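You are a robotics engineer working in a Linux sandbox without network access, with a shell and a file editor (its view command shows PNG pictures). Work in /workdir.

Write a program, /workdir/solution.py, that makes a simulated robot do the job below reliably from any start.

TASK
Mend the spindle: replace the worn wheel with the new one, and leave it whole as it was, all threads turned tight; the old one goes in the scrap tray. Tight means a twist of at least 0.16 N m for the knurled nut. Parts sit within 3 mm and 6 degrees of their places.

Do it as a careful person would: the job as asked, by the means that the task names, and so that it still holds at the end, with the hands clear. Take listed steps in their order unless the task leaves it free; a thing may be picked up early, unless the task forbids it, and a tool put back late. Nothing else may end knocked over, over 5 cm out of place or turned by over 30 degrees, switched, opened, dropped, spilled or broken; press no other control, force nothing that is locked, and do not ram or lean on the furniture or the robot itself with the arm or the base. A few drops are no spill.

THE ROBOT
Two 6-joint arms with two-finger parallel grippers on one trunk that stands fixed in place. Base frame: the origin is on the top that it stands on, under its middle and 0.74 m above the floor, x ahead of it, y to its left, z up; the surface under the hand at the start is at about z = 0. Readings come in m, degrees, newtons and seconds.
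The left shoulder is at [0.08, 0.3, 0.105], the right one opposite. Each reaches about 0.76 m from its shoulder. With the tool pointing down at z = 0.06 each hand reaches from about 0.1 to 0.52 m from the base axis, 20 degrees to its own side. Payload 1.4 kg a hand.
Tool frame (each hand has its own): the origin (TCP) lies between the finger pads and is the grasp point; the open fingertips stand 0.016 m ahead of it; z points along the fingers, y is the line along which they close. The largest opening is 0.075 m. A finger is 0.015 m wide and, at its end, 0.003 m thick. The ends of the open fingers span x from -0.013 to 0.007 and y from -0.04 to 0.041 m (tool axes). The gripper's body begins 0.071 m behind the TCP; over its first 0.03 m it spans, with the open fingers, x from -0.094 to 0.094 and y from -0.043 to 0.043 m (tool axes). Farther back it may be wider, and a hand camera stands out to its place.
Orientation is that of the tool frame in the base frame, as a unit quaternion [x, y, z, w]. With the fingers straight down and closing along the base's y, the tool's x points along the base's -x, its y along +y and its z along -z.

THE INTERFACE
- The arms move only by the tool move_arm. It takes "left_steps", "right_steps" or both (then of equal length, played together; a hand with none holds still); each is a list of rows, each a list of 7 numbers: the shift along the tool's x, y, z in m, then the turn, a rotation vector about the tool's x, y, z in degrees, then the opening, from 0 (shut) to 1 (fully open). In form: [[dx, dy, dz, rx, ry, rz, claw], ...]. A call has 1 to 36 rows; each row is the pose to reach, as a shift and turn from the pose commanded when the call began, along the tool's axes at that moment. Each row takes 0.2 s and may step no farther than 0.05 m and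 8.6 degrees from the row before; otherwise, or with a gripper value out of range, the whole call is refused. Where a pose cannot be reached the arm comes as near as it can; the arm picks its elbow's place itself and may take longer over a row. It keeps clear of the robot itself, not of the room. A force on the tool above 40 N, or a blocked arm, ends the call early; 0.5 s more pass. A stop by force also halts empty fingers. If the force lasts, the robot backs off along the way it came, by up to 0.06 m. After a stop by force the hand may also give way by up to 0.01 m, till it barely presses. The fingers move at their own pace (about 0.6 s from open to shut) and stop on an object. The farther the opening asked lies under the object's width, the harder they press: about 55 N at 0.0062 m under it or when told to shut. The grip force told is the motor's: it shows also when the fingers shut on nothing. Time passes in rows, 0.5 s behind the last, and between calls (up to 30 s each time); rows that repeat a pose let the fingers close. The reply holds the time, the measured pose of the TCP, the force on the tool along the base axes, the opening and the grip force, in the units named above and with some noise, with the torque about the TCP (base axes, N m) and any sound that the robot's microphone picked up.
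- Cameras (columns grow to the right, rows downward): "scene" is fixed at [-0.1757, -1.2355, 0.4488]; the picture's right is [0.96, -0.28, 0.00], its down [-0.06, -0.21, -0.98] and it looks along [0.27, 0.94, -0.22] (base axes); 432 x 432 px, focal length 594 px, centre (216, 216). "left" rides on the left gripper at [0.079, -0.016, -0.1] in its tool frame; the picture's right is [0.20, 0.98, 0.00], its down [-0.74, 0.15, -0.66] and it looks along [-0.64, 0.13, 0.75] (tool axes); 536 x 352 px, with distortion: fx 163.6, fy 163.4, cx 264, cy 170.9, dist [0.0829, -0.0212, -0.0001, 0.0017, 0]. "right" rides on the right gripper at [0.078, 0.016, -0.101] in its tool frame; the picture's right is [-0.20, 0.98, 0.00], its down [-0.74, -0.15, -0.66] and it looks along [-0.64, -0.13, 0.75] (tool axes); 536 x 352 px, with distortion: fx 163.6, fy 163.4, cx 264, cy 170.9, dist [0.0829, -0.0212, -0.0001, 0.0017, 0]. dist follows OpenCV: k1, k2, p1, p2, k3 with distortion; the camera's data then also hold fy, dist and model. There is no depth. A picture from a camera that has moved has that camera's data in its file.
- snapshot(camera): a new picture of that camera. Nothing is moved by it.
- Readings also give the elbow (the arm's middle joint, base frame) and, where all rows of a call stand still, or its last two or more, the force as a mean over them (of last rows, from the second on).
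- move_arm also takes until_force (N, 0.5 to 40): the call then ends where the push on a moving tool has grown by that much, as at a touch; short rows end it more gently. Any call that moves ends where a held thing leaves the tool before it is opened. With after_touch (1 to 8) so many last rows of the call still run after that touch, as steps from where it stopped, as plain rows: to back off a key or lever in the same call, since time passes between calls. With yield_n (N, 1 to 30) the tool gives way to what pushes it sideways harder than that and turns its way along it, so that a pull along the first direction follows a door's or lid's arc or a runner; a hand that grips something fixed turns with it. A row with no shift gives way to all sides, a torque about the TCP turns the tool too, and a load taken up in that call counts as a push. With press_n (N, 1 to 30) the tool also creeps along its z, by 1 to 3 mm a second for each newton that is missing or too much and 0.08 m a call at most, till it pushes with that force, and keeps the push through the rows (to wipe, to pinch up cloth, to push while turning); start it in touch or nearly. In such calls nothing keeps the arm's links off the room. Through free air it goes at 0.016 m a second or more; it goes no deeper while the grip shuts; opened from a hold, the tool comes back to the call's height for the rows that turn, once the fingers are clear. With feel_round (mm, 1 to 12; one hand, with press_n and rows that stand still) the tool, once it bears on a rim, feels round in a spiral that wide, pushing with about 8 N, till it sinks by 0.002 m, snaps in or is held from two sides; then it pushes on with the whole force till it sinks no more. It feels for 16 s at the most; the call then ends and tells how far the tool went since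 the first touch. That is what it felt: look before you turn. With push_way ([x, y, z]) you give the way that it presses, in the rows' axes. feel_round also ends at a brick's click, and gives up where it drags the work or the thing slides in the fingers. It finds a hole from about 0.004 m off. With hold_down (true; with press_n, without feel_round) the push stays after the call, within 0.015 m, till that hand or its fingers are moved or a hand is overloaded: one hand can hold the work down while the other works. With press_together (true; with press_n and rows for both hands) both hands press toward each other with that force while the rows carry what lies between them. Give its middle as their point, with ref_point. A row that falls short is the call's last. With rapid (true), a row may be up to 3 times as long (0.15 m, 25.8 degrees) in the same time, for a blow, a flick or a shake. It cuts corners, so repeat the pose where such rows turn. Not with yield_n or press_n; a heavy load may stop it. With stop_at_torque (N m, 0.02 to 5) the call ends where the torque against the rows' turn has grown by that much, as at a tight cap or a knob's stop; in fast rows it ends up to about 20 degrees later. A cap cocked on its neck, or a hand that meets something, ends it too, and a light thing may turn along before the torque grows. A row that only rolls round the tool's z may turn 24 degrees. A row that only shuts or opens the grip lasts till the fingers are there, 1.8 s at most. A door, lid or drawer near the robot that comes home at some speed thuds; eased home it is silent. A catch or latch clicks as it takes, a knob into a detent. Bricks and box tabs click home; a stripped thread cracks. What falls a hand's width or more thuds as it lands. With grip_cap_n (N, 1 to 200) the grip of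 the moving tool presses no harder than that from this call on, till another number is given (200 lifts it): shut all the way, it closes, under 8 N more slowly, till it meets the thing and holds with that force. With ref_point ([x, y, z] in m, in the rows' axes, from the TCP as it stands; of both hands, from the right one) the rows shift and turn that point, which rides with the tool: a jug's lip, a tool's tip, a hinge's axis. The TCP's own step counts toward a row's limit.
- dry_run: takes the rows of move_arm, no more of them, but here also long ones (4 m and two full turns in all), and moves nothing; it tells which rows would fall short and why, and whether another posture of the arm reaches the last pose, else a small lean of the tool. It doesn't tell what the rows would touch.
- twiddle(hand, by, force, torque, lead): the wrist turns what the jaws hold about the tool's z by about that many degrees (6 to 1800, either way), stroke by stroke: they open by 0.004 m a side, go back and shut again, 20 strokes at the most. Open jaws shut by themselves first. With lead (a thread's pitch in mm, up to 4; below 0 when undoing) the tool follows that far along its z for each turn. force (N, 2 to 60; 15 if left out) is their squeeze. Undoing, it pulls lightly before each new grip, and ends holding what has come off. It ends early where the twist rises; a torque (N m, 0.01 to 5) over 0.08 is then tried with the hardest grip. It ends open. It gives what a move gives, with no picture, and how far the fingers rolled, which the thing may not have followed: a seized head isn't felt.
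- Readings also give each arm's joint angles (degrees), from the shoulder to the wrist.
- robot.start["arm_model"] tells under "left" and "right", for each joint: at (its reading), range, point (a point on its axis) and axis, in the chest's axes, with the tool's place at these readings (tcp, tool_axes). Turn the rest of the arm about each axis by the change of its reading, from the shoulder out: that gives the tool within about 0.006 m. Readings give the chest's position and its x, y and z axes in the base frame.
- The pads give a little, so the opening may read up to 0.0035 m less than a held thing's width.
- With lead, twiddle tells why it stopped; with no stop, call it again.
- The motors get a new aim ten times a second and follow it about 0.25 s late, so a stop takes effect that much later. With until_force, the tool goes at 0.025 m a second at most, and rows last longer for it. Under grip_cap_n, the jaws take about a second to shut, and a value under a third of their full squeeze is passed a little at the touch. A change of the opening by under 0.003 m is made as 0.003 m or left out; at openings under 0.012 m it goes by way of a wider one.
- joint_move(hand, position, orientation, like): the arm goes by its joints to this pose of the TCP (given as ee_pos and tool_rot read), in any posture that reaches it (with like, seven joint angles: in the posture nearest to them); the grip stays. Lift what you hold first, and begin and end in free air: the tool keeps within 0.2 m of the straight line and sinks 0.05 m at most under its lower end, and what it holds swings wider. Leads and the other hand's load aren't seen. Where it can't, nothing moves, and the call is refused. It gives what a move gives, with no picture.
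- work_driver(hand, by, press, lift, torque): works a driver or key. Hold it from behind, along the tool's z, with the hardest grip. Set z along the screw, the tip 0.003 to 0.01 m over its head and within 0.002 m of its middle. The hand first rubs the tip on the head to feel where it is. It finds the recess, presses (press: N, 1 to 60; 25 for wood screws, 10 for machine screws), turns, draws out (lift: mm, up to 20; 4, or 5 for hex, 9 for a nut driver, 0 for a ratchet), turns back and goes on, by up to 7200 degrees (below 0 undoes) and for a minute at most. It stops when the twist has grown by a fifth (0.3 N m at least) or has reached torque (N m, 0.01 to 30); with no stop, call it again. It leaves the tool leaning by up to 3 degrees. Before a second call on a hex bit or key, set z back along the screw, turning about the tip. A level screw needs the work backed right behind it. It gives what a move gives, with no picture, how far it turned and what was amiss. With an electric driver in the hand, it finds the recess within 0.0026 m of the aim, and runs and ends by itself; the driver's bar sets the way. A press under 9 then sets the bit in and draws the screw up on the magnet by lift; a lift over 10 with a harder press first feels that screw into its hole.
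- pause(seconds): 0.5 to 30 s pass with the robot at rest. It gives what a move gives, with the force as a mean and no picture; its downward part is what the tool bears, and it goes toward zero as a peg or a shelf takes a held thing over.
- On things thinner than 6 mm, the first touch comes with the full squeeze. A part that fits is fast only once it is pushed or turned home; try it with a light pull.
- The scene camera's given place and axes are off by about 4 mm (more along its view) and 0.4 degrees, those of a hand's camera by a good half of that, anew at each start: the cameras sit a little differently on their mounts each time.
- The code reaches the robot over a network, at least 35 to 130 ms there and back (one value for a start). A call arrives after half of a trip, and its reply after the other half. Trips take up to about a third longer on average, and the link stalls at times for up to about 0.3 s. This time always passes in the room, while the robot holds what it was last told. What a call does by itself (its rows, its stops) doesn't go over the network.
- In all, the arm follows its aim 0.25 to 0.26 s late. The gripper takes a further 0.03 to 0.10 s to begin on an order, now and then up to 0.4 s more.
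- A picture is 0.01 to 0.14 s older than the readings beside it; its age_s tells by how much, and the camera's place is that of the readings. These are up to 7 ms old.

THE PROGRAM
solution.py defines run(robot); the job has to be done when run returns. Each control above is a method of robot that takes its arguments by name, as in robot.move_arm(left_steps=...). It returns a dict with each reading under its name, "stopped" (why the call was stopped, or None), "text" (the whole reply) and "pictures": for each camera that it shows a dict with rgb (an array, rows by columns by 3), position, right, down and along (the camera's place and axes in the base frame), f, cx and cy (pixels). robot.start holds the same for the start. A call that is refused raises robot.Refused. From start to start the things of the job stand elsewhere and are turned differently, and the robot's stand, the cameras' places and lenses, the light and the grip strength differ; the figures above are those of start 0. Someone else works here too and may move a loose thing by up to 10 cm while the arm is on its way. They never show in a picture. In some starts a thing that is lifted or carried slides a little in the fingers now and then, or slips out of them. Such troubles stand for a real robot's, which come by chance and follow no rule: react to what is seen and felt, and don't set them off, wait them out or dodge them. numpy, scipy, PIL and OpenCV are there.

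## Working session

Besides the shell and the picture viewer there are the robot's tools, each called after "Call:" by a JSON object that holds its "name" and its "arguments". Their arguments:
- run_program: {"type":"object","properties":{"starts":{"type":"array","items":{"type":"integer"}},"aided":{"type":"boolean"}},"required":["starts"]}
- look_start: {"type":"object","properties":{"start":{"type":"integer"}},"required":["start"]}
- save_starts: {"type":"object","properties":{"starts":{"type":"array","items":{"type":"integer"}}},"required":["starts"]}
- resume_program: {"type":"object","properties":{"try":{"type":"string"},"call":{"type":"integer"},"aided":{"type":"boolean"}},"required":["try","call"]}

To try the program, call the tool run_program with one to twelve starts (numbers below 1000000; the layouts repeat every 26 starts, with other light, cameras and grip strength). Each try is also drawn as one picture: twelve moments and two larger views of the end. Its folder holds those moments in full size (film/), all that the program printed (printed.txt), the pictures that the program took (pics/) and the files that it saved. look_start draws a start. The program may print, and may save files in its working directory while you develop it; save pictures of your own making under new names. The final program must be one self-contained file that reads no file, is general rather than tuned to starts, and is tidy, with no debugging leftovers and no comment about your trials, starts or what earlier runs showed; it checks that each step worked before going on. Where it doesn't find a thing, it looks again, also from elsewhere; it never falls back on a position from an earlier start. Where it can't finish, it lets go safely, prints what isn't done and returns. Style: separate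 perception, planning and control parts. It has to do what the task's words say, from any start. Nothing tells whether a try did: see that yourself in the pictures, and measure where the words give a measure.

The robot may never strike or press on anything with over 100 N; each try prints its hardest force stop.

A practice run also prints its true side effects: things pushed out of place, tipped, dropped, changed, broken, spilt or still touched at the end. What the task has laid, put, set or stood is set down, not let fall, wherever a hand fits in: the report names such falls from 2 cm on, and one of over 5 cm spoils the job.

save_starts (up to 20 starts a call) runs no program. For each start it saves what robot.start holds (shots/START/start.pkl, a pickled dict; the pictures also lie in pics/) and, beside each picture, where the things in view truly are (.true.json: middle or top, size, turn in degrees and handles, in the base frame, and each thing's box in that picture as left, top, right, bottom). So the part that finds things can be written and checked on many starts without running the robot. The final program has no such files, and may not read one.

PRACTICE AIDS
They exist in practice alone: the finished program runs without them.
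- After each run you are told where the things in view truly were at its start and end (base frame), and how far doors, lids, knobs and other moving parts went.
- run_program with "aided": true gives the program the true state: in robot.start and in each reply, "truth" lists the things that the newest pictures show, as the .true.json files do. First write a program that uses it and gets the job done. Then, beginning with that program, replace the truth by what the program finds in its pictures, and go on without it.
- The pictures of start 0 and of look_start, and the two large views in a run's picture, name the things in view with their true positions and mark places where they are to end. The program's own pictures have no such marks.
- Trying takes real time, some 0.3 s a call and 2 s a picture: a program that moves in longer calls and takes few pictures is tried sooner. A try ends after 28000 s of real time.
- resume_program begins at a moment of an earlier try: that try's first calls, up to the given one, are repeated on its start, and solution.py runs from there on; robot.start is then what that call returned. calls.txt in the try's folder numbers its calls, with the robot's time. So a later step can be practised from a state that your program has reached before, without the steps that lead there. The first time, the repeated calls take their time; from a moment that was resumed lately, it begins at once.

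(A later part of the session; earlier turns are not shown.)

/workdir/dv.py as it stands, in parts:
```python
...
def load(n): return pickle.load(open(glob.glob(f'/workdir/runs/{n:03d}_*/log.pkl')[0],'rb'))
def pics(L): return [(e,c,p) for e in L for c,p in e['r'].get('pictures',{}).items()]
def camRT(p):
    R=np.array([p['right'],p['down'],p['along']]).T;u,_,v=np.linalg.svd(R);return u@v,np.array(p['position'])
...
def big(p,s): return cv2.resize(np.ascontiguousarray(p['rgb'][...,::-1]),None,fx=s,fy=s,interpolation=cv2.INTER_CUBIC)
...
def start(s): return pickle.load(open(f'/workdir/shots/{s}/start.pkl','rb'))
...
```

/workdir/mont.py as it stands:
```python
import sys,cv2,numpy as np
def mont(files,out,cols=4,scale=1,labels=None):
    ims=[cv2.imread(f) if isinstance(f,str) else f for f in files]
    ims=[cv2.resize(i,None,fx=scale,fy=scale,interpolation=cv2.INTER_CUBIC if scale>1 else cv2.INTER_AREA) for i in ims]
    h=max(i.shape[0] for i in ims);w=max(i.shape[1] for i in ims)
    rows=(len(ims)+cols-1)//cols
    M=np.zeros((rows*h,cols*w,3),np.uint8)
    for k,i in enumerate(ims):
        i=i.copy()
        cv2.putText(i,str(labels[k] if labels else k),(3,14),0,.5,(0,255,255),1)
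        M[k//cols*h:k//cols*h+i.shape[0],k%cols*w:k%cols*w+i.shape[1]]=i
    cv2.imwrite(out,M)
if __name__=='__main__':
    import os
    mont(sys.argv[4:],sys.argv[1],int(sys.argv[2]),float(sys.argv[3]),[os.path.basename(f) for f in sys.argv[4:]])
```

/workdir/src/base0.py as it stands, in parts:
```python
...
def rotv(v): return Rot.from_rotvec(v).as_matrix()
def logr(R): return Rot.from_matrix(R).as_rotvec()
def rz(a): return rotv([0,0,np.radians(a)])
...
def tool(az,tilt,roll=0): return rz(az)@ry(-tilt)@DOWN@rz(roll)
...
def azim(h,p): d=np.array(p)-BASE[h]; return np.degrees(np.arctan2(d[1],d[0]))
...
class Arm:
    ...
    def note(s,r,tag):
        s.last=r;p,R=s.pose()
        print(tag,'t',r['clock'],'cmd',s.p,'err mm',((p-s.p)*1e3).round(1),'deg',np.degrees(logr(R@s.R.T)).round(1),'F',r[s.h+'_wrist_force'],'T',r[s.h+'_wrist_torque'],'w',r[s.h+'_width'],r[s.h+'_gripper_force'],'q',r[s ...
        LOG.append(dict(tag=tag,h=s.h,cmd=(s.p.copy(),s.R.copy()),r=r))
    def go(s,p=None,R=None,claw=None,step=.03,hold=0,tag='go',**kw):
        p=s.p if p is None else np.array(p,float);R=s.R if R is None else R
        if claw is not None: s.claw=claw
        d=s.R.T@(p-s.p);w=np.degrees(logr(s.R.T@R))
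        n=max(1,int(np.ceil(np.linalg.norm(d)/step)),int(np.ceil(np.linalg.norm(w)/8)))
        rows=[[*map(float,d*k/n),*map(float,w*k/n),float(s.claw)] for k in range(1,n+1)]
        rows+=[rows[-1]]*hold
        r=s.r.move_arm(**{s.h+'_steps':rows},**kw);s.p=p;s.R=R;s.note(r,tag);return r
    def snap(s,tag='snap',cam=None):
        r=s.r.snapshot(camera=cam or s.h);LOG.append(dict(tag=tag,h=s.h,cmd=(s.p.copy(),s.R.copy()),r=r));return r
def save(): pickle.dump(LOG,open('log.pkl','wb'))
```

View /workdir/v/a.png

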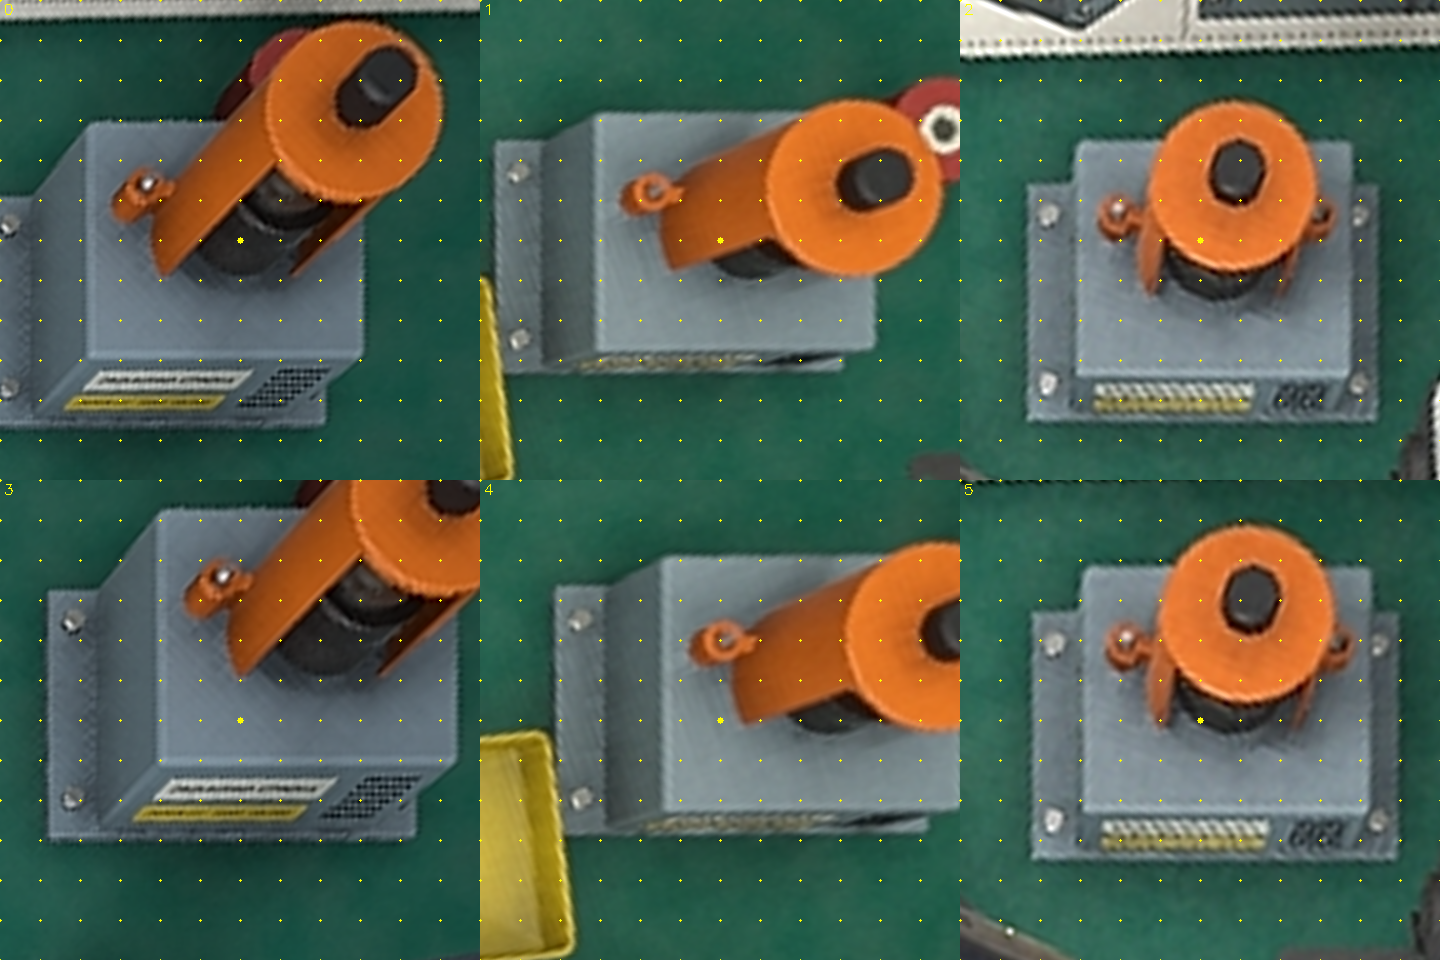

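```bash
cd /workdir; cat > src/e2.py <<'E'
def run(robot):
    a=Arm(robot,'right');S=np.array([.2,-.07,0]);az=azim('right',S)
    a.go([.3,-.28,.17],tool(5,5))
    for c in (.66,.33,0,1):
        a.go(claw=c,hold=3);a.snap('fingers')
    a.go(S+[0,-.09,.2],tool(45,12));a.snap()
    a.go(S+[0,0,.21],tool(az,12));a.snap()
    a.go(S+[0,0,.2],tool(az,12,50));a.snap()
    a.go(S+[0,0,.2],tool(az,12,-50));a.snap()
    R=tool(az,25);o=-.006*R[:,1]+[0,0,.005]
    a.go(S+o+[0,0,.2],R);a.snap()
    a.go(S+o+[0,0,.168],R,claw=.6);a.snap()
    a.go(claw=0,tag='grip');a.snap()
    a.go(S+o+[0,0,.195],step=.005,tag='lift');a.snap()
    a.go(S+o+[0,0,.26],step=.01,tag='lift');a.snap();a.snap(cam='scene')
    P=np.array([.3,-.42,0]);R=tool(azim('right',P),25)
    a.go([.3,-.25,.265],tool(12,25))
    a.go(P+[0,0,.26],R)
    a.go(P+[0,0,.125],R);a.snap()
    a.go(P+[0,0,.106],R,step=.003);a.snap()
    a.go(claw=.7);a.go(P+[0,0,.17]);a.snap()
    a.go([.3,-.25,.18],tool(12,10))
    a.go(S+o+[0,0,.18],tool(az,10));a.snap()
    a.go(S+o+[0,0,.18],tool(az,10,50));a.snap()
    a.go(S+o+[0,0,.18],tool(az,10,-50));a.snap()
    a.go(S+o+[0,0,.17],tool(az,40),claw=1);a.snap()
    a.go(S+o+[0,0,.135],tool(az,40));a.snap()
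    a.go(S+o+[0,0,.135]+.04*rz(az)[:,0],tool(az,35));a.snap()
    a.go(S+o+[0,0,.135],tool(az,0));a.snap();a.snap(cam='scene')
    print(a.p,a.R)
    save()
E
cat src/base0.py src/e2.py > solution.py
```

```text
(no output)
```

Call:
{"name": "run_program", "arguments": {"starts": [1], "aided": true}}

```text
start 1: the program ran to its end; ended at 54 s after 53 calls; force stops 0; side effects: none; picture: runs/004_start1/film.png
truly, at the start (base frame, m): new wheel middle [0.294, -0.287, 0.016], turned -103.0 degrees; wheel flange middle [0.2, -0.07, 0.113], turned -90.0 degrees; wheel guard middle [0.2, -0.07, 0.117], turned -90.0 degrees; worn wheel middle [0.2, -0.07, 0.09], turned -90.0 degrees; scrap top [0.197, 0.185, 0.004], turned -101.0 degrees; scrap tray middle [0.197, 0.185, 0.015], turned -101.0 degrees; leaflet middle [0.419, -0.002, 0.133], turned -90.0 degrees; die spring middle [0.245, -0.665, 0.015], turned -90.0 degrees; guide pillar middle [0.099, -0.595, 0.053], turned -90.0 degrees; die bush middle [0.18, -0.65, 0.011], turned -90.0 degrees
truly, at the end (base frame, m): new wheel middle [0.294, -0.287, 0.016], turned -103.0 degrees; wheel flange middle [0.2, -0.07, 0.113], turned -90.0 degrees; wheel guard middle [0.303, -0.416, 0.053], turned -176.0 degrees; knurled nut middle [0.2, -0.07, 0.127], turned -90.0 degrees; worn wheel middle [0.2, -0.07, 0.09], turned -90.0 degrees; scrap top [0.197, 0.185, 0.004], turned -101.0 degrees; leaflet middle [0.419, -0.002, 0.133], turned -90.0 degrees; scrap tray middle [0.197, 0.185, 0.015], turned -101.0 degrees; lid knob middle [0.15, 0.52, 0.01], turned -90.0 degrees; tumbler lid middle [0.22, 0.665, 0.011], turned -90.0 degrees
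 F [-0.9, -0.4, -2.0] T [0.04, 0.05, -0.03] w 0.0244 51.4 q [-26.3, -6.3, 0.0, 79.5, 82.8, 90.1, 0.0] None []
go t 32.7 cmd [ 0.3   -0.42   0.125] err mm [-1.8 -0.5 -1.7] deg [0.3 1.  0. ] F [2.3, -0.3, -0.7] T [0.05, 0.07, -0.02] w 0.0244 51.7 q [-26.8, -13.7, 0.0, 117.7, 52.1, 90.0, -0.4] None []
go t 34.9 cmd [ 0.3   -0.42   0.106] err mm [-1.9  0.1  1.4] deg [0.2 0.8 0.2] F [0.8, -0.1, 3.8] T [0.01, 0.26, -0.04] w 0.0244 51.2 q [-26.7, -13.9, 0.0, 121.4, 48.3, 90.0, -0.3] None []
go t 36.1 cmd [ 0.3   -0.42   0.106] err mm [-1.1 -0.3 -0.2] deg [0.2 0.6 0. ] F [-0.1, -0.1, 0.3] T [-0.01, 0.05, 0.03] w 0.0525 0.1 q [-26.7, -13.9, 0.0, 121.9, 47.6, 90.0, -0.2] None []
go t 37.3 cmd [ 0.3  -0.42  0.17] err mm [-0.6  0.  -1.9] deg [-0.1 -0.1  0. ] F [-1.8, 0.6, -1.1] T [-0.03, -0.02, -0.02] w 0.0525 0.1 q [-26.6, -13.8, 0.0, 107.7, 60.9, 90.0, -0.1] None []
go t 39.3 cmd [ 0.3  -0.25  0.18] err mm [-1.7  0.4  1.7] deg [ 0.  -0.3 -0. ] F [0.0, -0.9, -1.0] T [0.0, -0.06, 0.0] w 0.0525 0.0 q [11.9, -4.7, 0.0, 95.2, 79.2, 90.0, 0.0] None []
go t 41.5 cmd [ 0.2051 -0.0731  0.185 ] err mm [-0.3 -1.9  0.6] deg [ 0.2  0.1 -0.1] F [-0.5, -2.2, -2.3] T [0.02, 0.01, 0.02] w 0.0525 0.1 q [57.2, 0.9, 0.0, 88.8, 80.2, 89.6, -1.3] None []
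go t 43.7 cmd [ 0.2051 -0.0731  0.185 ] err mm [ 0.3 -0.1 -0.1] deg [-0.2 -0.1  0.6] F [0.8, 1.2, 0.4] T [-0.02, 0.0, 0.04] w 0.0525 0.1 q [50.3, -1.4, 0.0, 91.9, 79.7, 88.6, 41.2] None []
go t 47.1 cmd [ 0.2051 -0.0731  0.185 ] err mm [ 0.8  0.4 -0.2] deg [-0.1  0.3 -0.6] F [1.3, 1.7, 2.0] T [-0.03, 0.02, -0.05] w 0.0525 0.0 q [64.3, -1.6, 0.0, 92.1, 79.6, 90.8, -43.9] None []
go t 49.5 cmd [ 0.2051 -0.0731  0.175 ] err mm [-1.4  0.7  0.3] deg [-0.1  0.3  0.5] F [1.0, -0.2, 0.4] T [-0.01, 0.02, 0.03] w 0.0746 0.0 q [57.1, -26.7, 0.0, 119.6, 47.2, 88.5, -1.5] None []
go t 50.7 cmd [ 0.2051 -0.0731  0.14  ] err mm [0.6 1.  0.4] deg [-0.   0.1  0.1] F [-0.1, 1.7, 1.1] T [-0.02, 0.03, -0.03] w 0.0746 0.1 q [56.8, -27.5, 0.0, 128.2, 39.4, 88.6, -1.4] None []
go t 51.9 cmd [ 0.2259 -0.039   0.14  ] err mm [ 0.9 -0.  -0.8] deg [ 0.4 -0.   0. ] F [-0.2, -0.6, -2.3] T [0.0, -0.02, -0.02] w 0.0746 0.1 q [57.0, -14.4, 0.0, 118.2, 40.8, 88.8, -1.4] None []
go t 53.7 cmd [ 0.2051 -0.0731  0.14  ] err mm [-0.3 -2.   0.2] deg [0.  0.2 0.2] F [-0.4, -1.9, -0.8] T [0.06, -0.01, 0.03] w 0.0746 0.0 q [57.4, 8.6, 0.0, 91.8, 79.5, 89.9, -1.4] None []
[ 0.2051 -0.0731  0.14  ] [[-0.5199 -0.8542  0.    ]
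 [-0.8542  0.5199  0.    ]
 [ 0.      0.     -1.    ]]
```

```bash
cd /workdir; python3 -c "
from dv import *
P=pics(load(4))
mont([big(p,1)[:300,70:470] for e,c,p in P[:12]],'v/a.png',4)
mont([big(p,1)[:300,70:470] if c!='scene' else big(p,1)[:300,:400] for e,c,p in P[12:]],'v/b.png',4,labels=range(12,40))
"; grep -E "grip|lift" runs/004*/printed.txt
```

```text
grip t 22.7 cmd [ 0.2051 -0.0731  0.173 ] err mm [-0.7  0.4  0.2] deg [0.1 0.2 0.4] F [-1.3, 1.0, 1.0] T [-0.08, 0.02, 0.01] w 0.0244 52.1 q [57.3, -13.0, 0.0, 106.0, 62.2, 89.2, -1.4] None []
lift t 24.7 cmd [ 0.2051 -0.0731  0.2   ] err mm [-1.1 -1.1 -3. ] deg [-0.4  0.5  0.3] F [-0.8, -0.6, -2.0] T [0.04, -0.02, 0.01] w 0.0244 51.9 q [57.2, -11.7, 0.0, 99.2, 68.1, 89.1, -1.6] None []
lift t 26.9 cmd [ 0.2051 -0.0731  0.265 ] err mm [ 0.1 -1.4 -2.2] deg [-0.4  0.5  0.5] F [-0.5, -1.3, -2.4] T [-0.01, -0.01, -0.02] w 0.0244 52.1 q [56.9, -5.6, 0.0, 77.8, 83.4, 88.9, -1.9] None []
```

View /workdir/v/a.png

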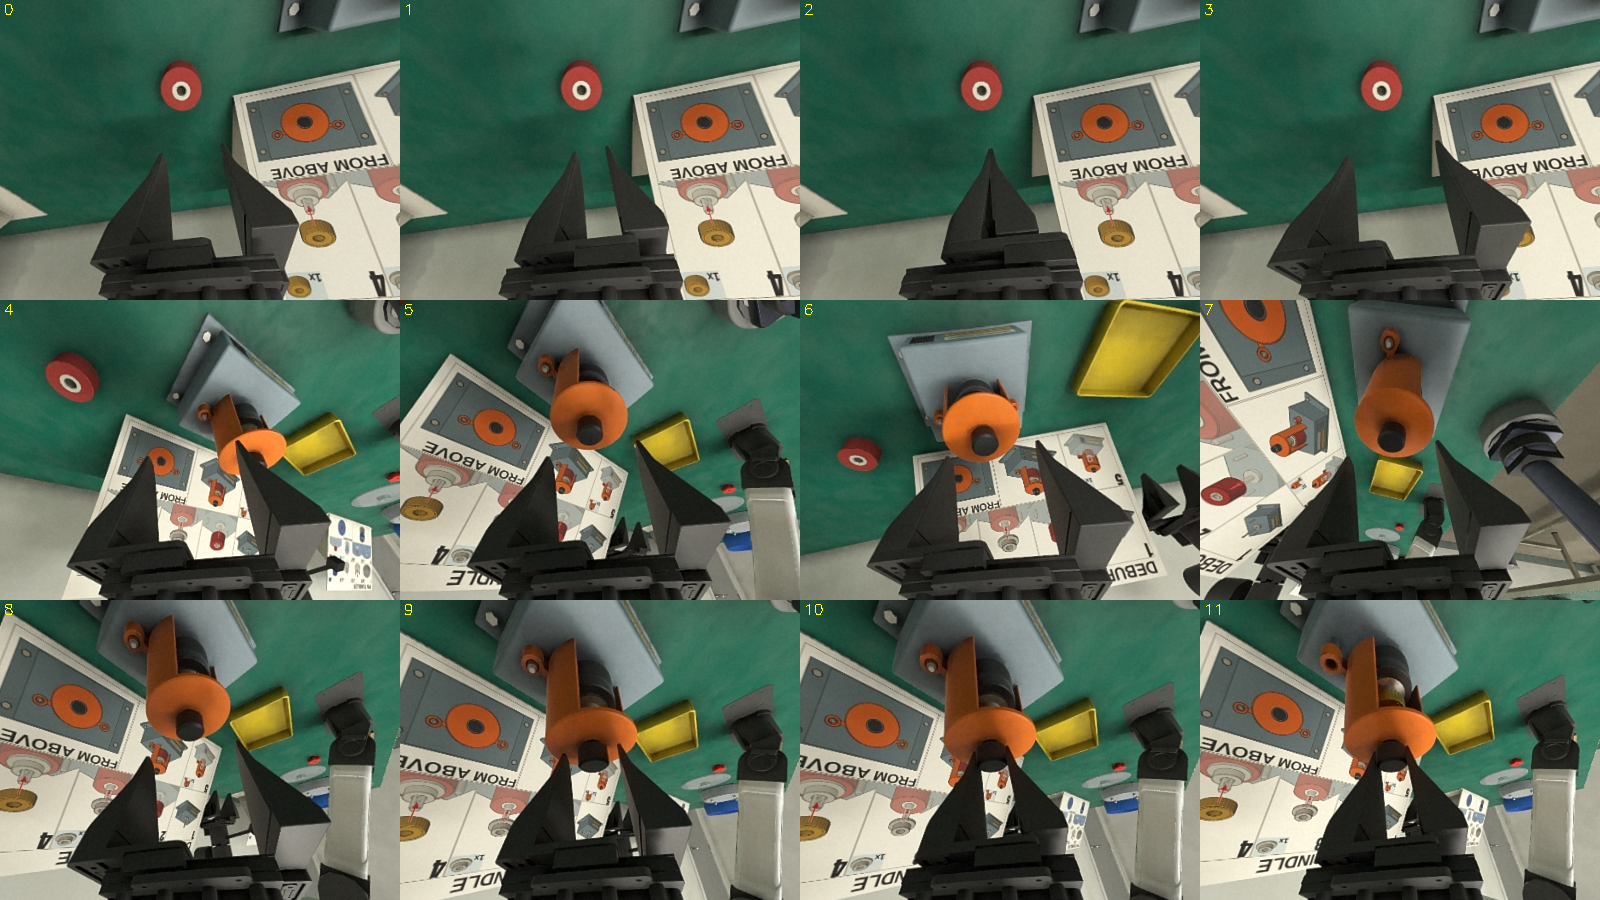

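View /workdir/v/b.png

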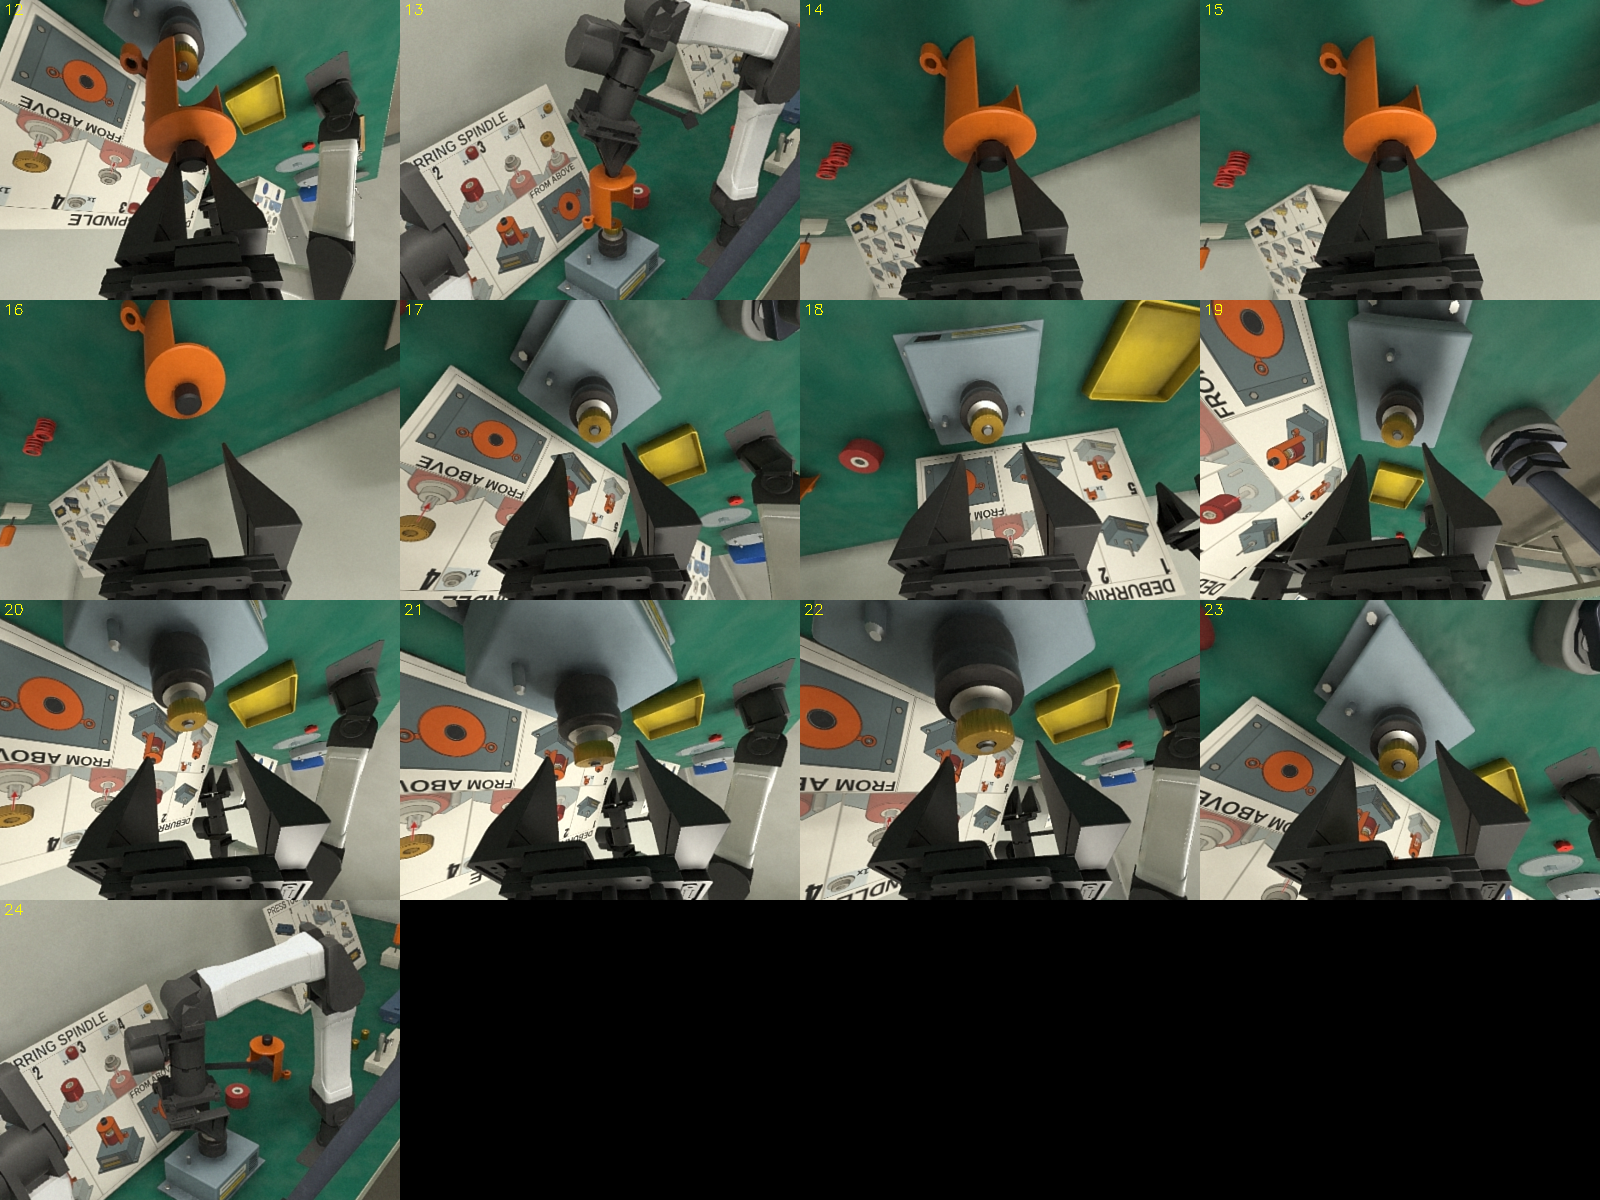

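```bash
cd /workdir; cat >> src/base0.py <<'E'
STD={h+k for h in('left_','right_') for k in('ee_pos','tool_rot','wrist_force','wrist_torque','width','gripper_force','joint angles','elbow','mean force')}|{'text','clock','truth','pictures','chest position','chest axes','stopped'}
def extra(r):
    print('   extra',{k:v for k,v in r.items() if k not in STD},[l for l in r['text'].split('\n') if l.split(':')[0] not in r])
def tru(r,*names):
    for t in r.get('truth',[]):
        if any(n in t['name'] for n in names): print('   truth',t['name'],t.get('centre'),t.get('yaw'),t.get('tilt'))
E
cat > src/e3.py <<'E'
def run(robot):
    a=Arm(robot,'right');S=np.array([.2,-.07,0]);az=azim('right',S)
    a.p=np.array([ 0.2051,-0.0731,0.14]);a.R=tool(az,0)
    a.go(claw=.6)
    for k in range(8):
        r=robot.twiddle(hand='right',by=-180,force=30,torque=.6,lead=-1.5);a.note(r,'tw');extra(r)
        tru(a.snap(),'nut')
        if r['right_gripper_force']>5: break
    save()
E
cat src/base0.py src/e3.py > solution.py
```

```text
(no output)
```

Call:
{"name": "resume_program", "arguments": {"try": "004_start1", "call": 53, "aided": true}}

```text
start 1: the program ran to its end; ended at 273 s after 17 calls; force stops 0; side effects: none; picture: runs/005_start1/film.png
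truly, at the start (base frame, m): new wheel middle [0.294, -0.287, 0.016], turned -103.0 degrees; wheel flange middle [0.2, -0.07, 0.113], turned -90.0 degrees; wheel guard middle [0.2, -0.07, 0.117], turned -90.0 degrees; worn wheel middle [0.2, -0.07, 0.09], turned -90.0 degrees; scrap top [0.197, 0.185, 0.004], turned -101.0 degrees; scrap tray middle [0.197, 0.185, 0.015], turned -101.0 degrees; leaflet middle [0.419, -0.002, 0.133], turned -90.0 degrees; die spring middle [0.245, -0.665, 0.015], turned -90.0 degrees; guide pillar middle [0.099, -0.595, 0.053], turned -90.0 degrees; die bush middle [0.18, -0.65, 0.011], turned -90.0 degrees
truly, at the end (base frame, m): new wheel middle [0.294, -0.287, 0.016], turned -103.0 degrees; wheel flange middle [0.2, -0.07, 0.113], turned -90.0 degrees; wheel guard middle [0.303, -0.416, 0.053], turned -176.0 degrees; knurled nut middle [0.2, -0.07, 0.133], turned -113.0 degrees; worn wheel middle [0.2, -0.07, 0.09], turned -90.0 degrees; scrap top [0.197, 0.185, 0.004], turned -101.0 degrees; leaflet middle [0.419, -0.002, 0.133], turned -90.0 degrees; scrap tray middle [0.197, 0.185, 0.015], turned -101.0 degrees; lid knob middle [0.15, 0.52, 0.01], turned -90.0 degrees; tumbler lid middle [0.22, 0.665, 0.011], turned -90.0 degrees
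2051 -0.0731  0.14  ] err mm [-0.3 -1.6  0.1] deg [0.2 0.1 0.2] F [-0.4, -1.5, -0.1] T [0.02, -0.01, -0.01] w 0.0446 0.0 q [57.4, 8.6, 0.0, 91.8, 79.5, 89.8, -1.4] None []
tw t 76.4 cmd [ 0.2051 -0.0731  0.14  ] err mm [-1.8  4.2  1.7] deg [ 1.3 -0.9 -1.9] F [0.1, 0.4, 0.5] T [0.0, 0.0, -0.02] w 0.0508 0.1 q [58.0, 8.3, 0.0, 91.6, 78.6, 90.0, 1.2] None []
   extra {'fingers rolled': -180.0, 'strokes': 3} []
   truth knurled nut [0.2, -0.07, 0.128] 88.0 0
tw t 116.5 cmd [ 0.2051 -0.0731  0.14  ] err mm [-1.9  4.2  2.2] deg [ 3.1 -1.1 -4.3] F [-0.2, 0.7, 0.1] T [-0.02, -0.02, -0.05] w 0.0749 0.1 q [57.3, 6.6, 0.0, 93.2, 77.0, 89.4, 3.0] None []
   extra {'fingers rolled': -180.0, 'strokes': 3} []
   truth knurled nut [0.2, -0.07, 0.128] -94.0 0
tw t 153.0 cmd [ 0.2051 -0.0731  0.14  ] err mm [-1.4  3.7  3.3] deg [ 4.2 -1.7  3.1] F [0.0, 0.5, -0.1] T [0.01, 0.0, -0.01] w 0.0746 0.0 q [58.2, 5.5, 0.0, 94.1, 76.0, 89.2, -3.7] None []
   extra {'fingers rolled': -180.0, 'strokes': 3} []
   truth knurled nut [0.2, -0.07, 0.129] 86.0 0
tw t 177.2 cmd [ 0.2051 -0.0731  0.14  ] err mm [-1.9  2.9  5.6] deg [ 4.9 -1.9  1.1] F [0.1, 0.3, 0.3] T [0.0, -0.02, 0.02] w 0.0508 0.1 q [57.8, 4.8, 0.0, 94.3, 75.9, 88.9, -2.0] None []
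   extra {'fingers rolled': -180.0, 'strokes': 3} []
   truth knurled nut [0.2, -0.07, 0.13] -98.0 0
tw t 206.8 cmd [ 0.2051 -0.0731  0.14  ] err mm [-2.3  3.1  8.2] deg [ 5.3 -1.7  0.1] F [0.2, 1.4, 0.1] T [0.02, 0.0, 0.0] w 0.0749 0.1 q [57.5, 4.4, 0.0, 94.0, 76.1, 88.5, -1.3] None []
   extra {'fingers rolled': -180.0, 'strokes': 3} []
   truth knurled nut [0.2, -0.07, 0.131] 79.0 0
tw t 229.1 cmd [ 0.2051 -0.0731  0.14  ] err mm [-1.7  2.6 10. ] deg [ 6.4 -2.  -1.4] F [-0.2, -0.9, 0.1] T [0.0, 0.01, -0.01] w 0.0502 0.0 q [57.0, 3.6, 0.0, 94.4, 75.6, 88.3, -0.1] None []
   extra {'fingers rolled': -180.0, 'strokes': 3} []
   truth knurled nut [0.2, -0.07, 0.131] -109.0 0
tw t 250.2 cmd [ 0.2051 -0.0731  0.14  ] err mm [-2.5  2.  12. ] deg [ 8.  -3.  -2.8] F [0.0, -1.4, 1.1] T [-0.07, 0.0, -0.02] w 0.0488 0.1 q [56.8, 1.7, 0.0, 96.0, 74.1, 88.3, 1.1] None []
   extra {'fingers rolled': -180.0, 'strokes': 3} []
   truth knurled nut [0.2, -0.07, 0.132] 69.0 0
tw t 272.4 cmd [ 0.2051 -0.0731  0.14  ] err mm [-1.7  2.3 15. ] deg [ 8.8 -3.  -4.2] F [-0.3, 0.5, -0.3] T [0.0, 0.01, -0.01] w 0.0488 0.1 q [56.4, 1.1, 0.0, 95.8, 74.0, 87.9, 2.2] None []
   extra {'fingers rolled': -180.0, 'strokes': 3} []
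   truth knurled nut [0.2, -0.07, 0.133] -113.0 0
```

```bash
cd /workdir; python3 -c "
from dv import *
P=pics(load(4))
def crop(k,x,y,w=130,s=6): return cv2.resize(P[k][2]['rgb'][y:y+w,x:x+w,::-1],None,fx=s,fy=s,interpolation=cv2.INTER_CUBIC)
mont([crop(22,190,40),crop(17,170,20,156,5),crop(12,170,20,156,5),crop(3,200,120)],'v/a.png',2,.85)
"
```

```text
(no output)
```

View /workdir/v/a.png

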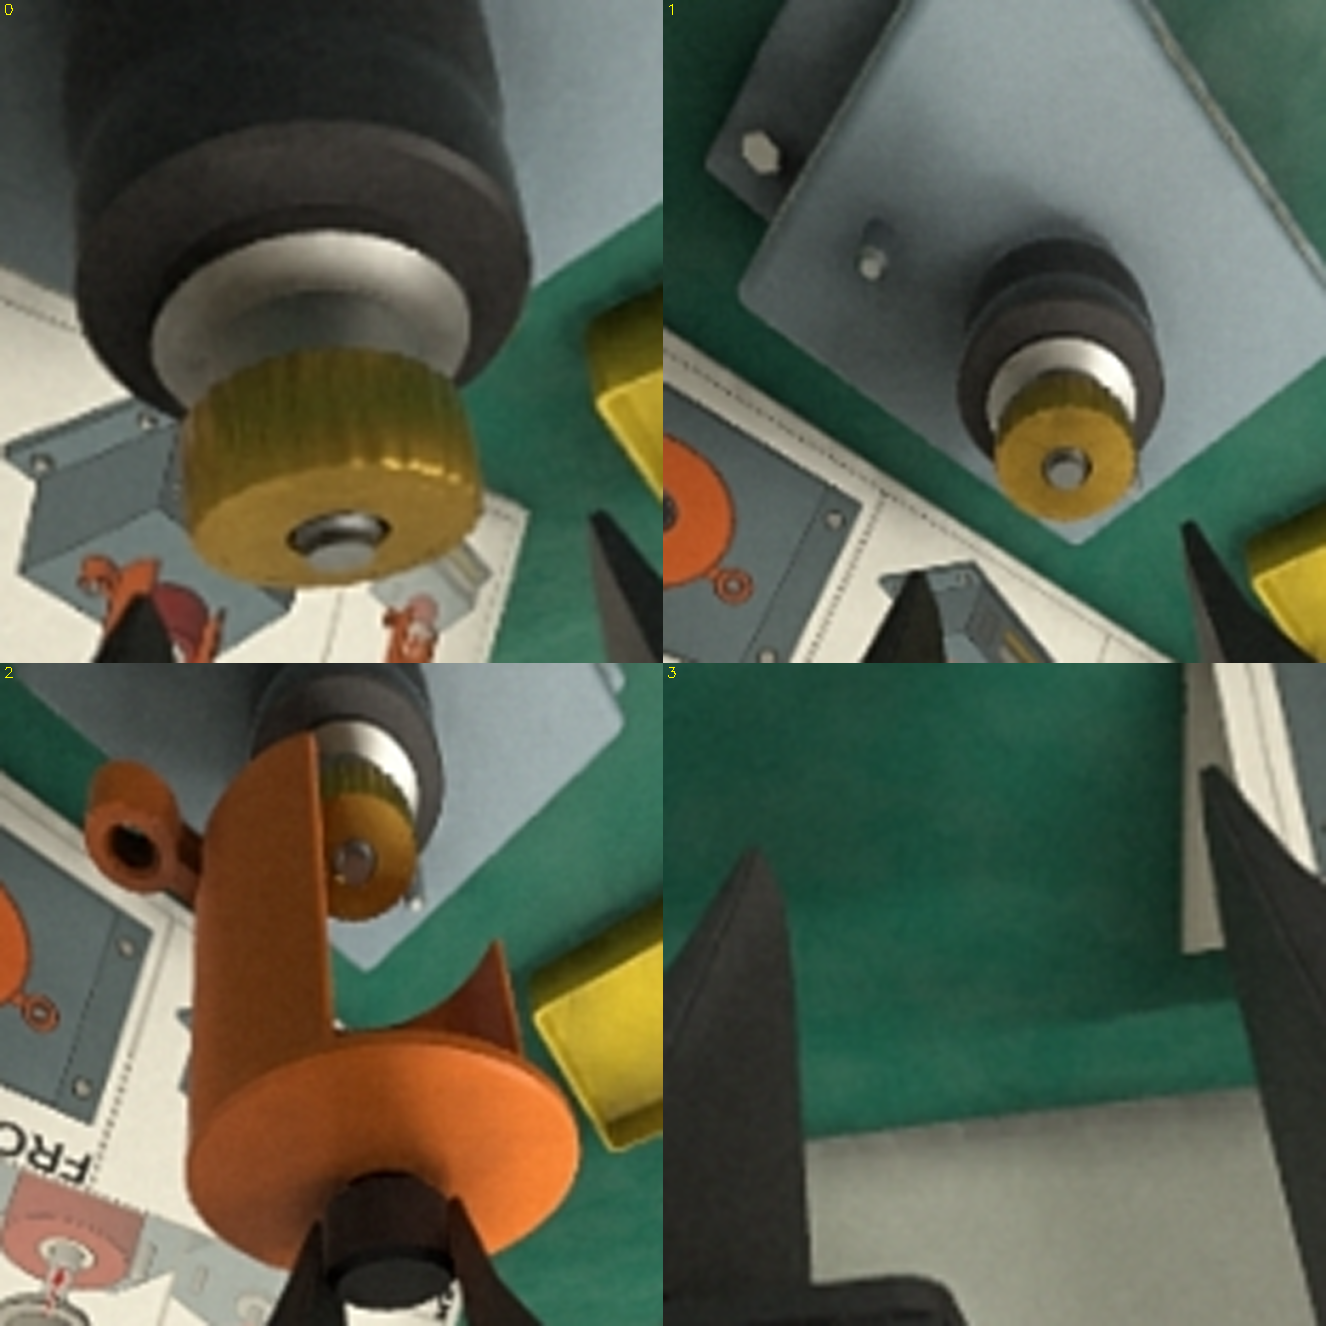

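```bash
cd /workdir; python3 -c "
from dv import *
P=pics(load(4))
out=[]
for k in (3,2):
    im=big(P[k][2],4)[130*4:352*4,130*4:420*4]
    im=np.clip(255*(im/255.)**.6*1.3,0,255).astype(np.uint8)
    for x in range(140,420,20):
        cv2.putText(im,str(x),((x-130)*4-12,12),0,.4,(0,255,255))
        for y in range(140,352,20): cv2.circle(im,((x-130)*4+2,(y-130)*4+2),1,(0,0,255),-1)
    for y in range(140,352,20): cv2.putText(im,str(y),(0,(y-130)*4+6),0,.4,(0,255,255))
    out.append(im if k==3 else im[:,240:900])
cv2.imwrite('v/a.png',np.hstack(out))
for h in ('left','right'):
  A=[]
  for s in range(32):
    st=start(s);R,t=camRT(st['pictures'][h]);Rt=Rot.from_quat(st[h+'_tool_rot']).as_matrix()
    A.append(np.r_[Rt.T@(t-st[h+'_ee_pos']),logr(Rt.T@R),st['pictures'][h]['f'],st['pictures'][h]['cx'],st['pictures'][h]['dist'][0]])
  print(np.mean(A,0),np.std(A,0))
print(st['pictures'][h]['position'],st['pictures'][h]['right'])
"
```

```text
[  0.0782  -0.0162  -0.1006  -0.6     -0.4876   1.3038 163.6    264.       0.0829] [0.0004 0.0003 0.0002 0.0011 0.001  0.0012 0.     0.     0.    ]
[  0.0783   0.0164  -0.1012  -0.5148  -0.6325   1.6895 163.6    264.       0.0829] [0.001  0.0009 0.0002 0.0013 0.0012 0.0013 0.     0.     0.    ]
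[ 0.229  -0.2798  0.2286] [0.2045 0.9788 0.0073]
```

View /workdir/v/a.png

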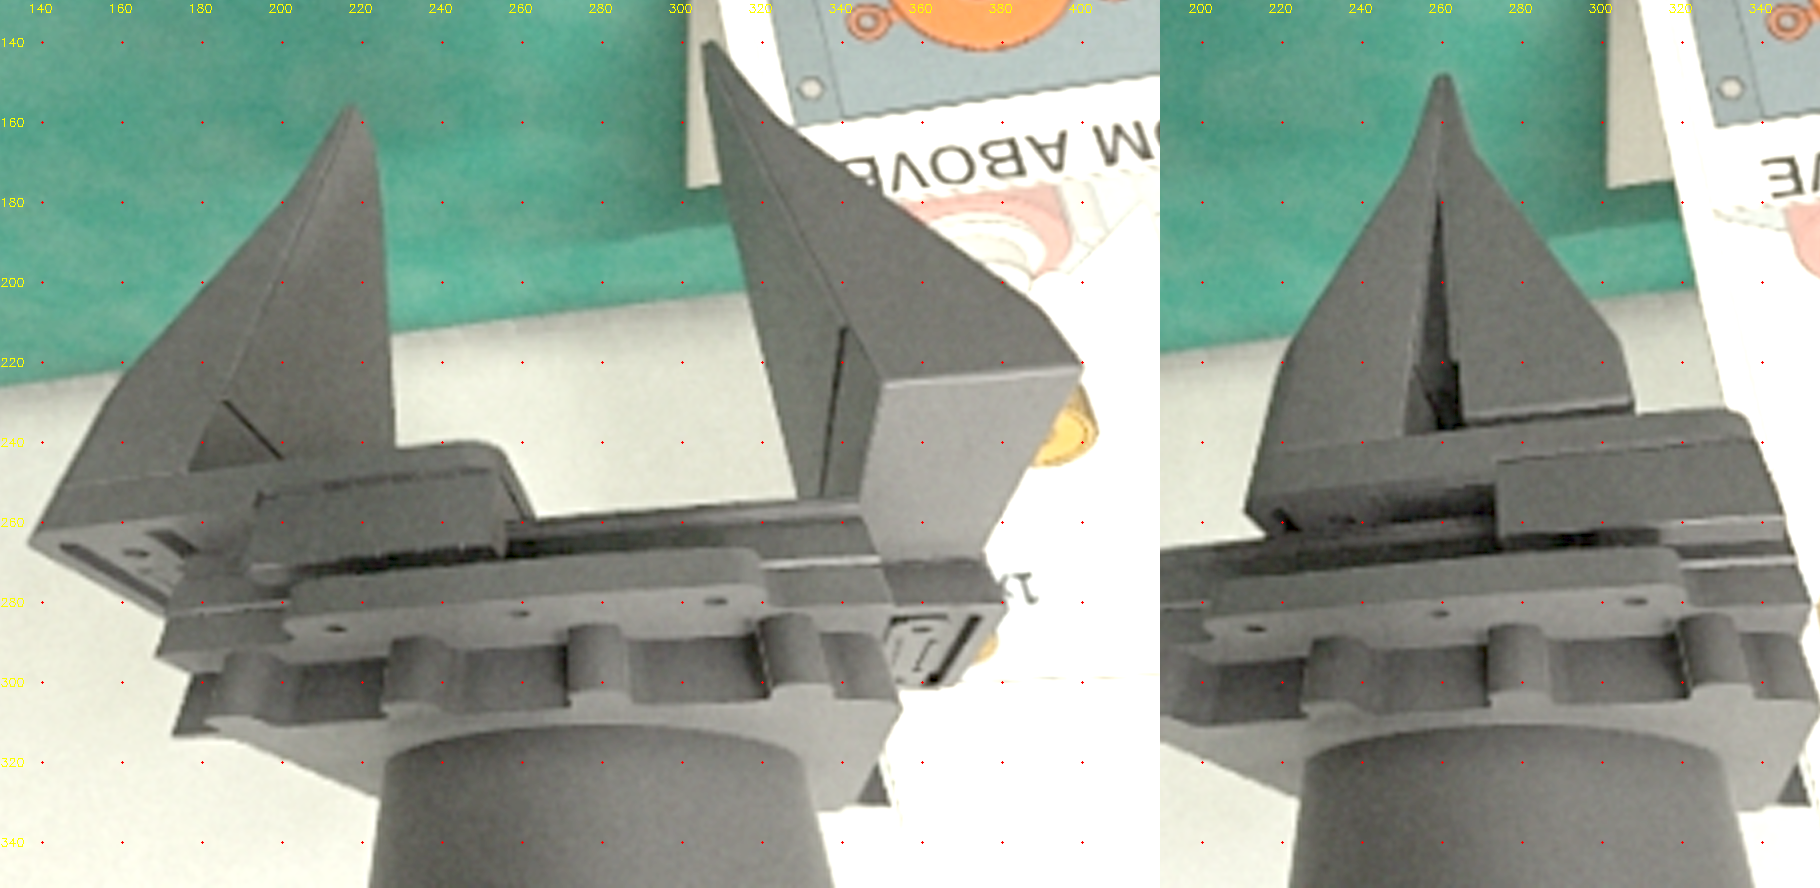

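```bash
cd /workdir; cat >> dv.py <<'E'
def rays(p,uv):
    K=np.array([[p['f'],0,p['cx']],[0,p.get('fy',p['f']),p['cy']],[0,0,1]])
    x=cv2.undistortPointsIter(np.array(uv,float).reshape(-1,1,2),K,np.array(p.get('dist',[0]*5),float),None,None,(3,50,1e-8)).reshape(-1,2)
    return np.c_[x,np.ones(len(x))]
E
python3 -c "
from dv import *
L=load(4)
last=None
for e in L:
    if 'right_ee_pos' in e['r']: last=e['r']
    elif 'right' in e['r']['pictures']:
        p=e['r']['pictures']['right'];R,t=camRT(p);Rt=Rot.from_quat(last['right_tool_rot']).as_matrix()
        print(Rt.T@(t-last['right_ee_pos']),logr(Rt.T@R),p['age_s'])
for s in range(8):
    h='right';st=start(s);R,t=camRT(st['pictures'][h]);Rt=Rot.from_quat(st[h+'_tool_rot']).as_matrix();print(s,Rt.T@(t-st[h+'_ee_pos']))
R=rotv([-0.5148,-0.6325,1.6895]);t=np.array([.0783,.0163,-.101])
def tri(a,b,s):
    d=rays(p,[a,b])@R.T;o=np.array([t-[0,s*.0375,0],t])
    l=np.linalg.lstsq(np.c_[d[0],-d[1]],o[1]-o[0])[0];print(s,o[0]+l[0]*d[0],o[1]+l[1]*d[1])
for a,b in [((217,155.5),(259,148)),((200,180),(248,176)),((160,223),(219,221)),((136.5,265),(210.5,257)),((176.5,247),(250,238)),((254,241),(336,232))]: tri(a,b,-1)
for a,b in [((306.5,139.5),(261,147.7)),((324,158),(268,166)),((391,208),(304,214)),((399.5,220.5),(307.5,231)),((350,225),(265,234))]: tri(a,b,1)
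for u,s in [((223.5,175),-1),((228,241),-1),((310,180),1),((329,253),1)]:
    d=rays(p,[u])[0]@R.T;print(t+d*(s*.0375-t[1])/d[1])
" | awk 'NR%3==1 || NR>23'
```

```text
[ 0.0768  0.0156 -0.1012] [-0.5163 -0.6316  1.6911] 0.052
[ 0.0768  0.0159 -0.1013] [-0.516  -0.6337  1.6914] 0.024
[ 0.0767  0.0157 -0.1007] [-0.5133 -0.633   1.6932] 0.04
[ 0.0774  0.0145 -0.1007] [-0.5178 -0.6319  1.6899] 0.025
[ 0.0775  0.0153 -0.1009] [-0.5157 -0.635   1.6915] 0.041
[ 0.0763  0.0166 -0.1007] [-0.5139 -0.6317  1.6914] 0.025
[ 0.0795  0.0151 -0.1009] [-0.5167 -0.6346  1.6888] 0.031
[ 0.0773  0.0147 -0.1007] [-0.5178 -0.6341  1.6892] 0.045
0 [ 0.0776  0.015  -0.1011]
1 [ 0.0767  0.0158 -0.1012]
2 [ 0.0775  0.0177 -0.1014]
3 [ 0.0778  0.0179 -0.1014]
4 [ 0.079   0.017  -0.1013]
5 [ 0.0789  0.0153 -0.1012]
6 [ 0.0778  0.0173 -0.1013]
7 [ 0.0796  0.0162 -0.1012]
-1 [ 0.0044 -0.0033  0.0158] [ 0.0046 -0.0033  0.0159]
-1 [ 0.0021 -0.0118 -0.0106] [ 0.0002 -0.0119 -0.0123]
-1 [ 0.0021 -0.0262 -0.0447] [ 0.0003 -0.0265 -0.0477]
-1 [ 0.0038 -0.0246 -0.0682] [ 0.0037 -0.0246 -0.0685]
-1 [ 0.0055 -0.0056 -0.0627] [ 0.0055 -0.0056 -0.0626]
-1 [ 0.0037  0.0335 -0.0633] [ 0.004   0.0335 -0.0627]
1 [ 0.0046 -0.0016  0.0159] [ 0.0046 -0.0016  0.0158]
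1 [ 0.0062  0.0043 -0.0129] [ 0.0067  0.0043 -0.0125]
1 [ 0.0057  0.0214 -0.0545] [ 0.0063  0.0215 -0.0536]
1 [ 0.0054  0.0214 -0.0605] [ 0.0048  0.0214 -0.0616]
1 [ 0.0067  0.0019 -0.0615] [ 0.0065  0.0019 -0.0619]
[-0.0086 -0.0375  0.0039]
[-0.0412 -0.0375 -0.0384]
[-0.041   0.0375  0.0147]
[-0.057   0.0375 -0.0467]
```

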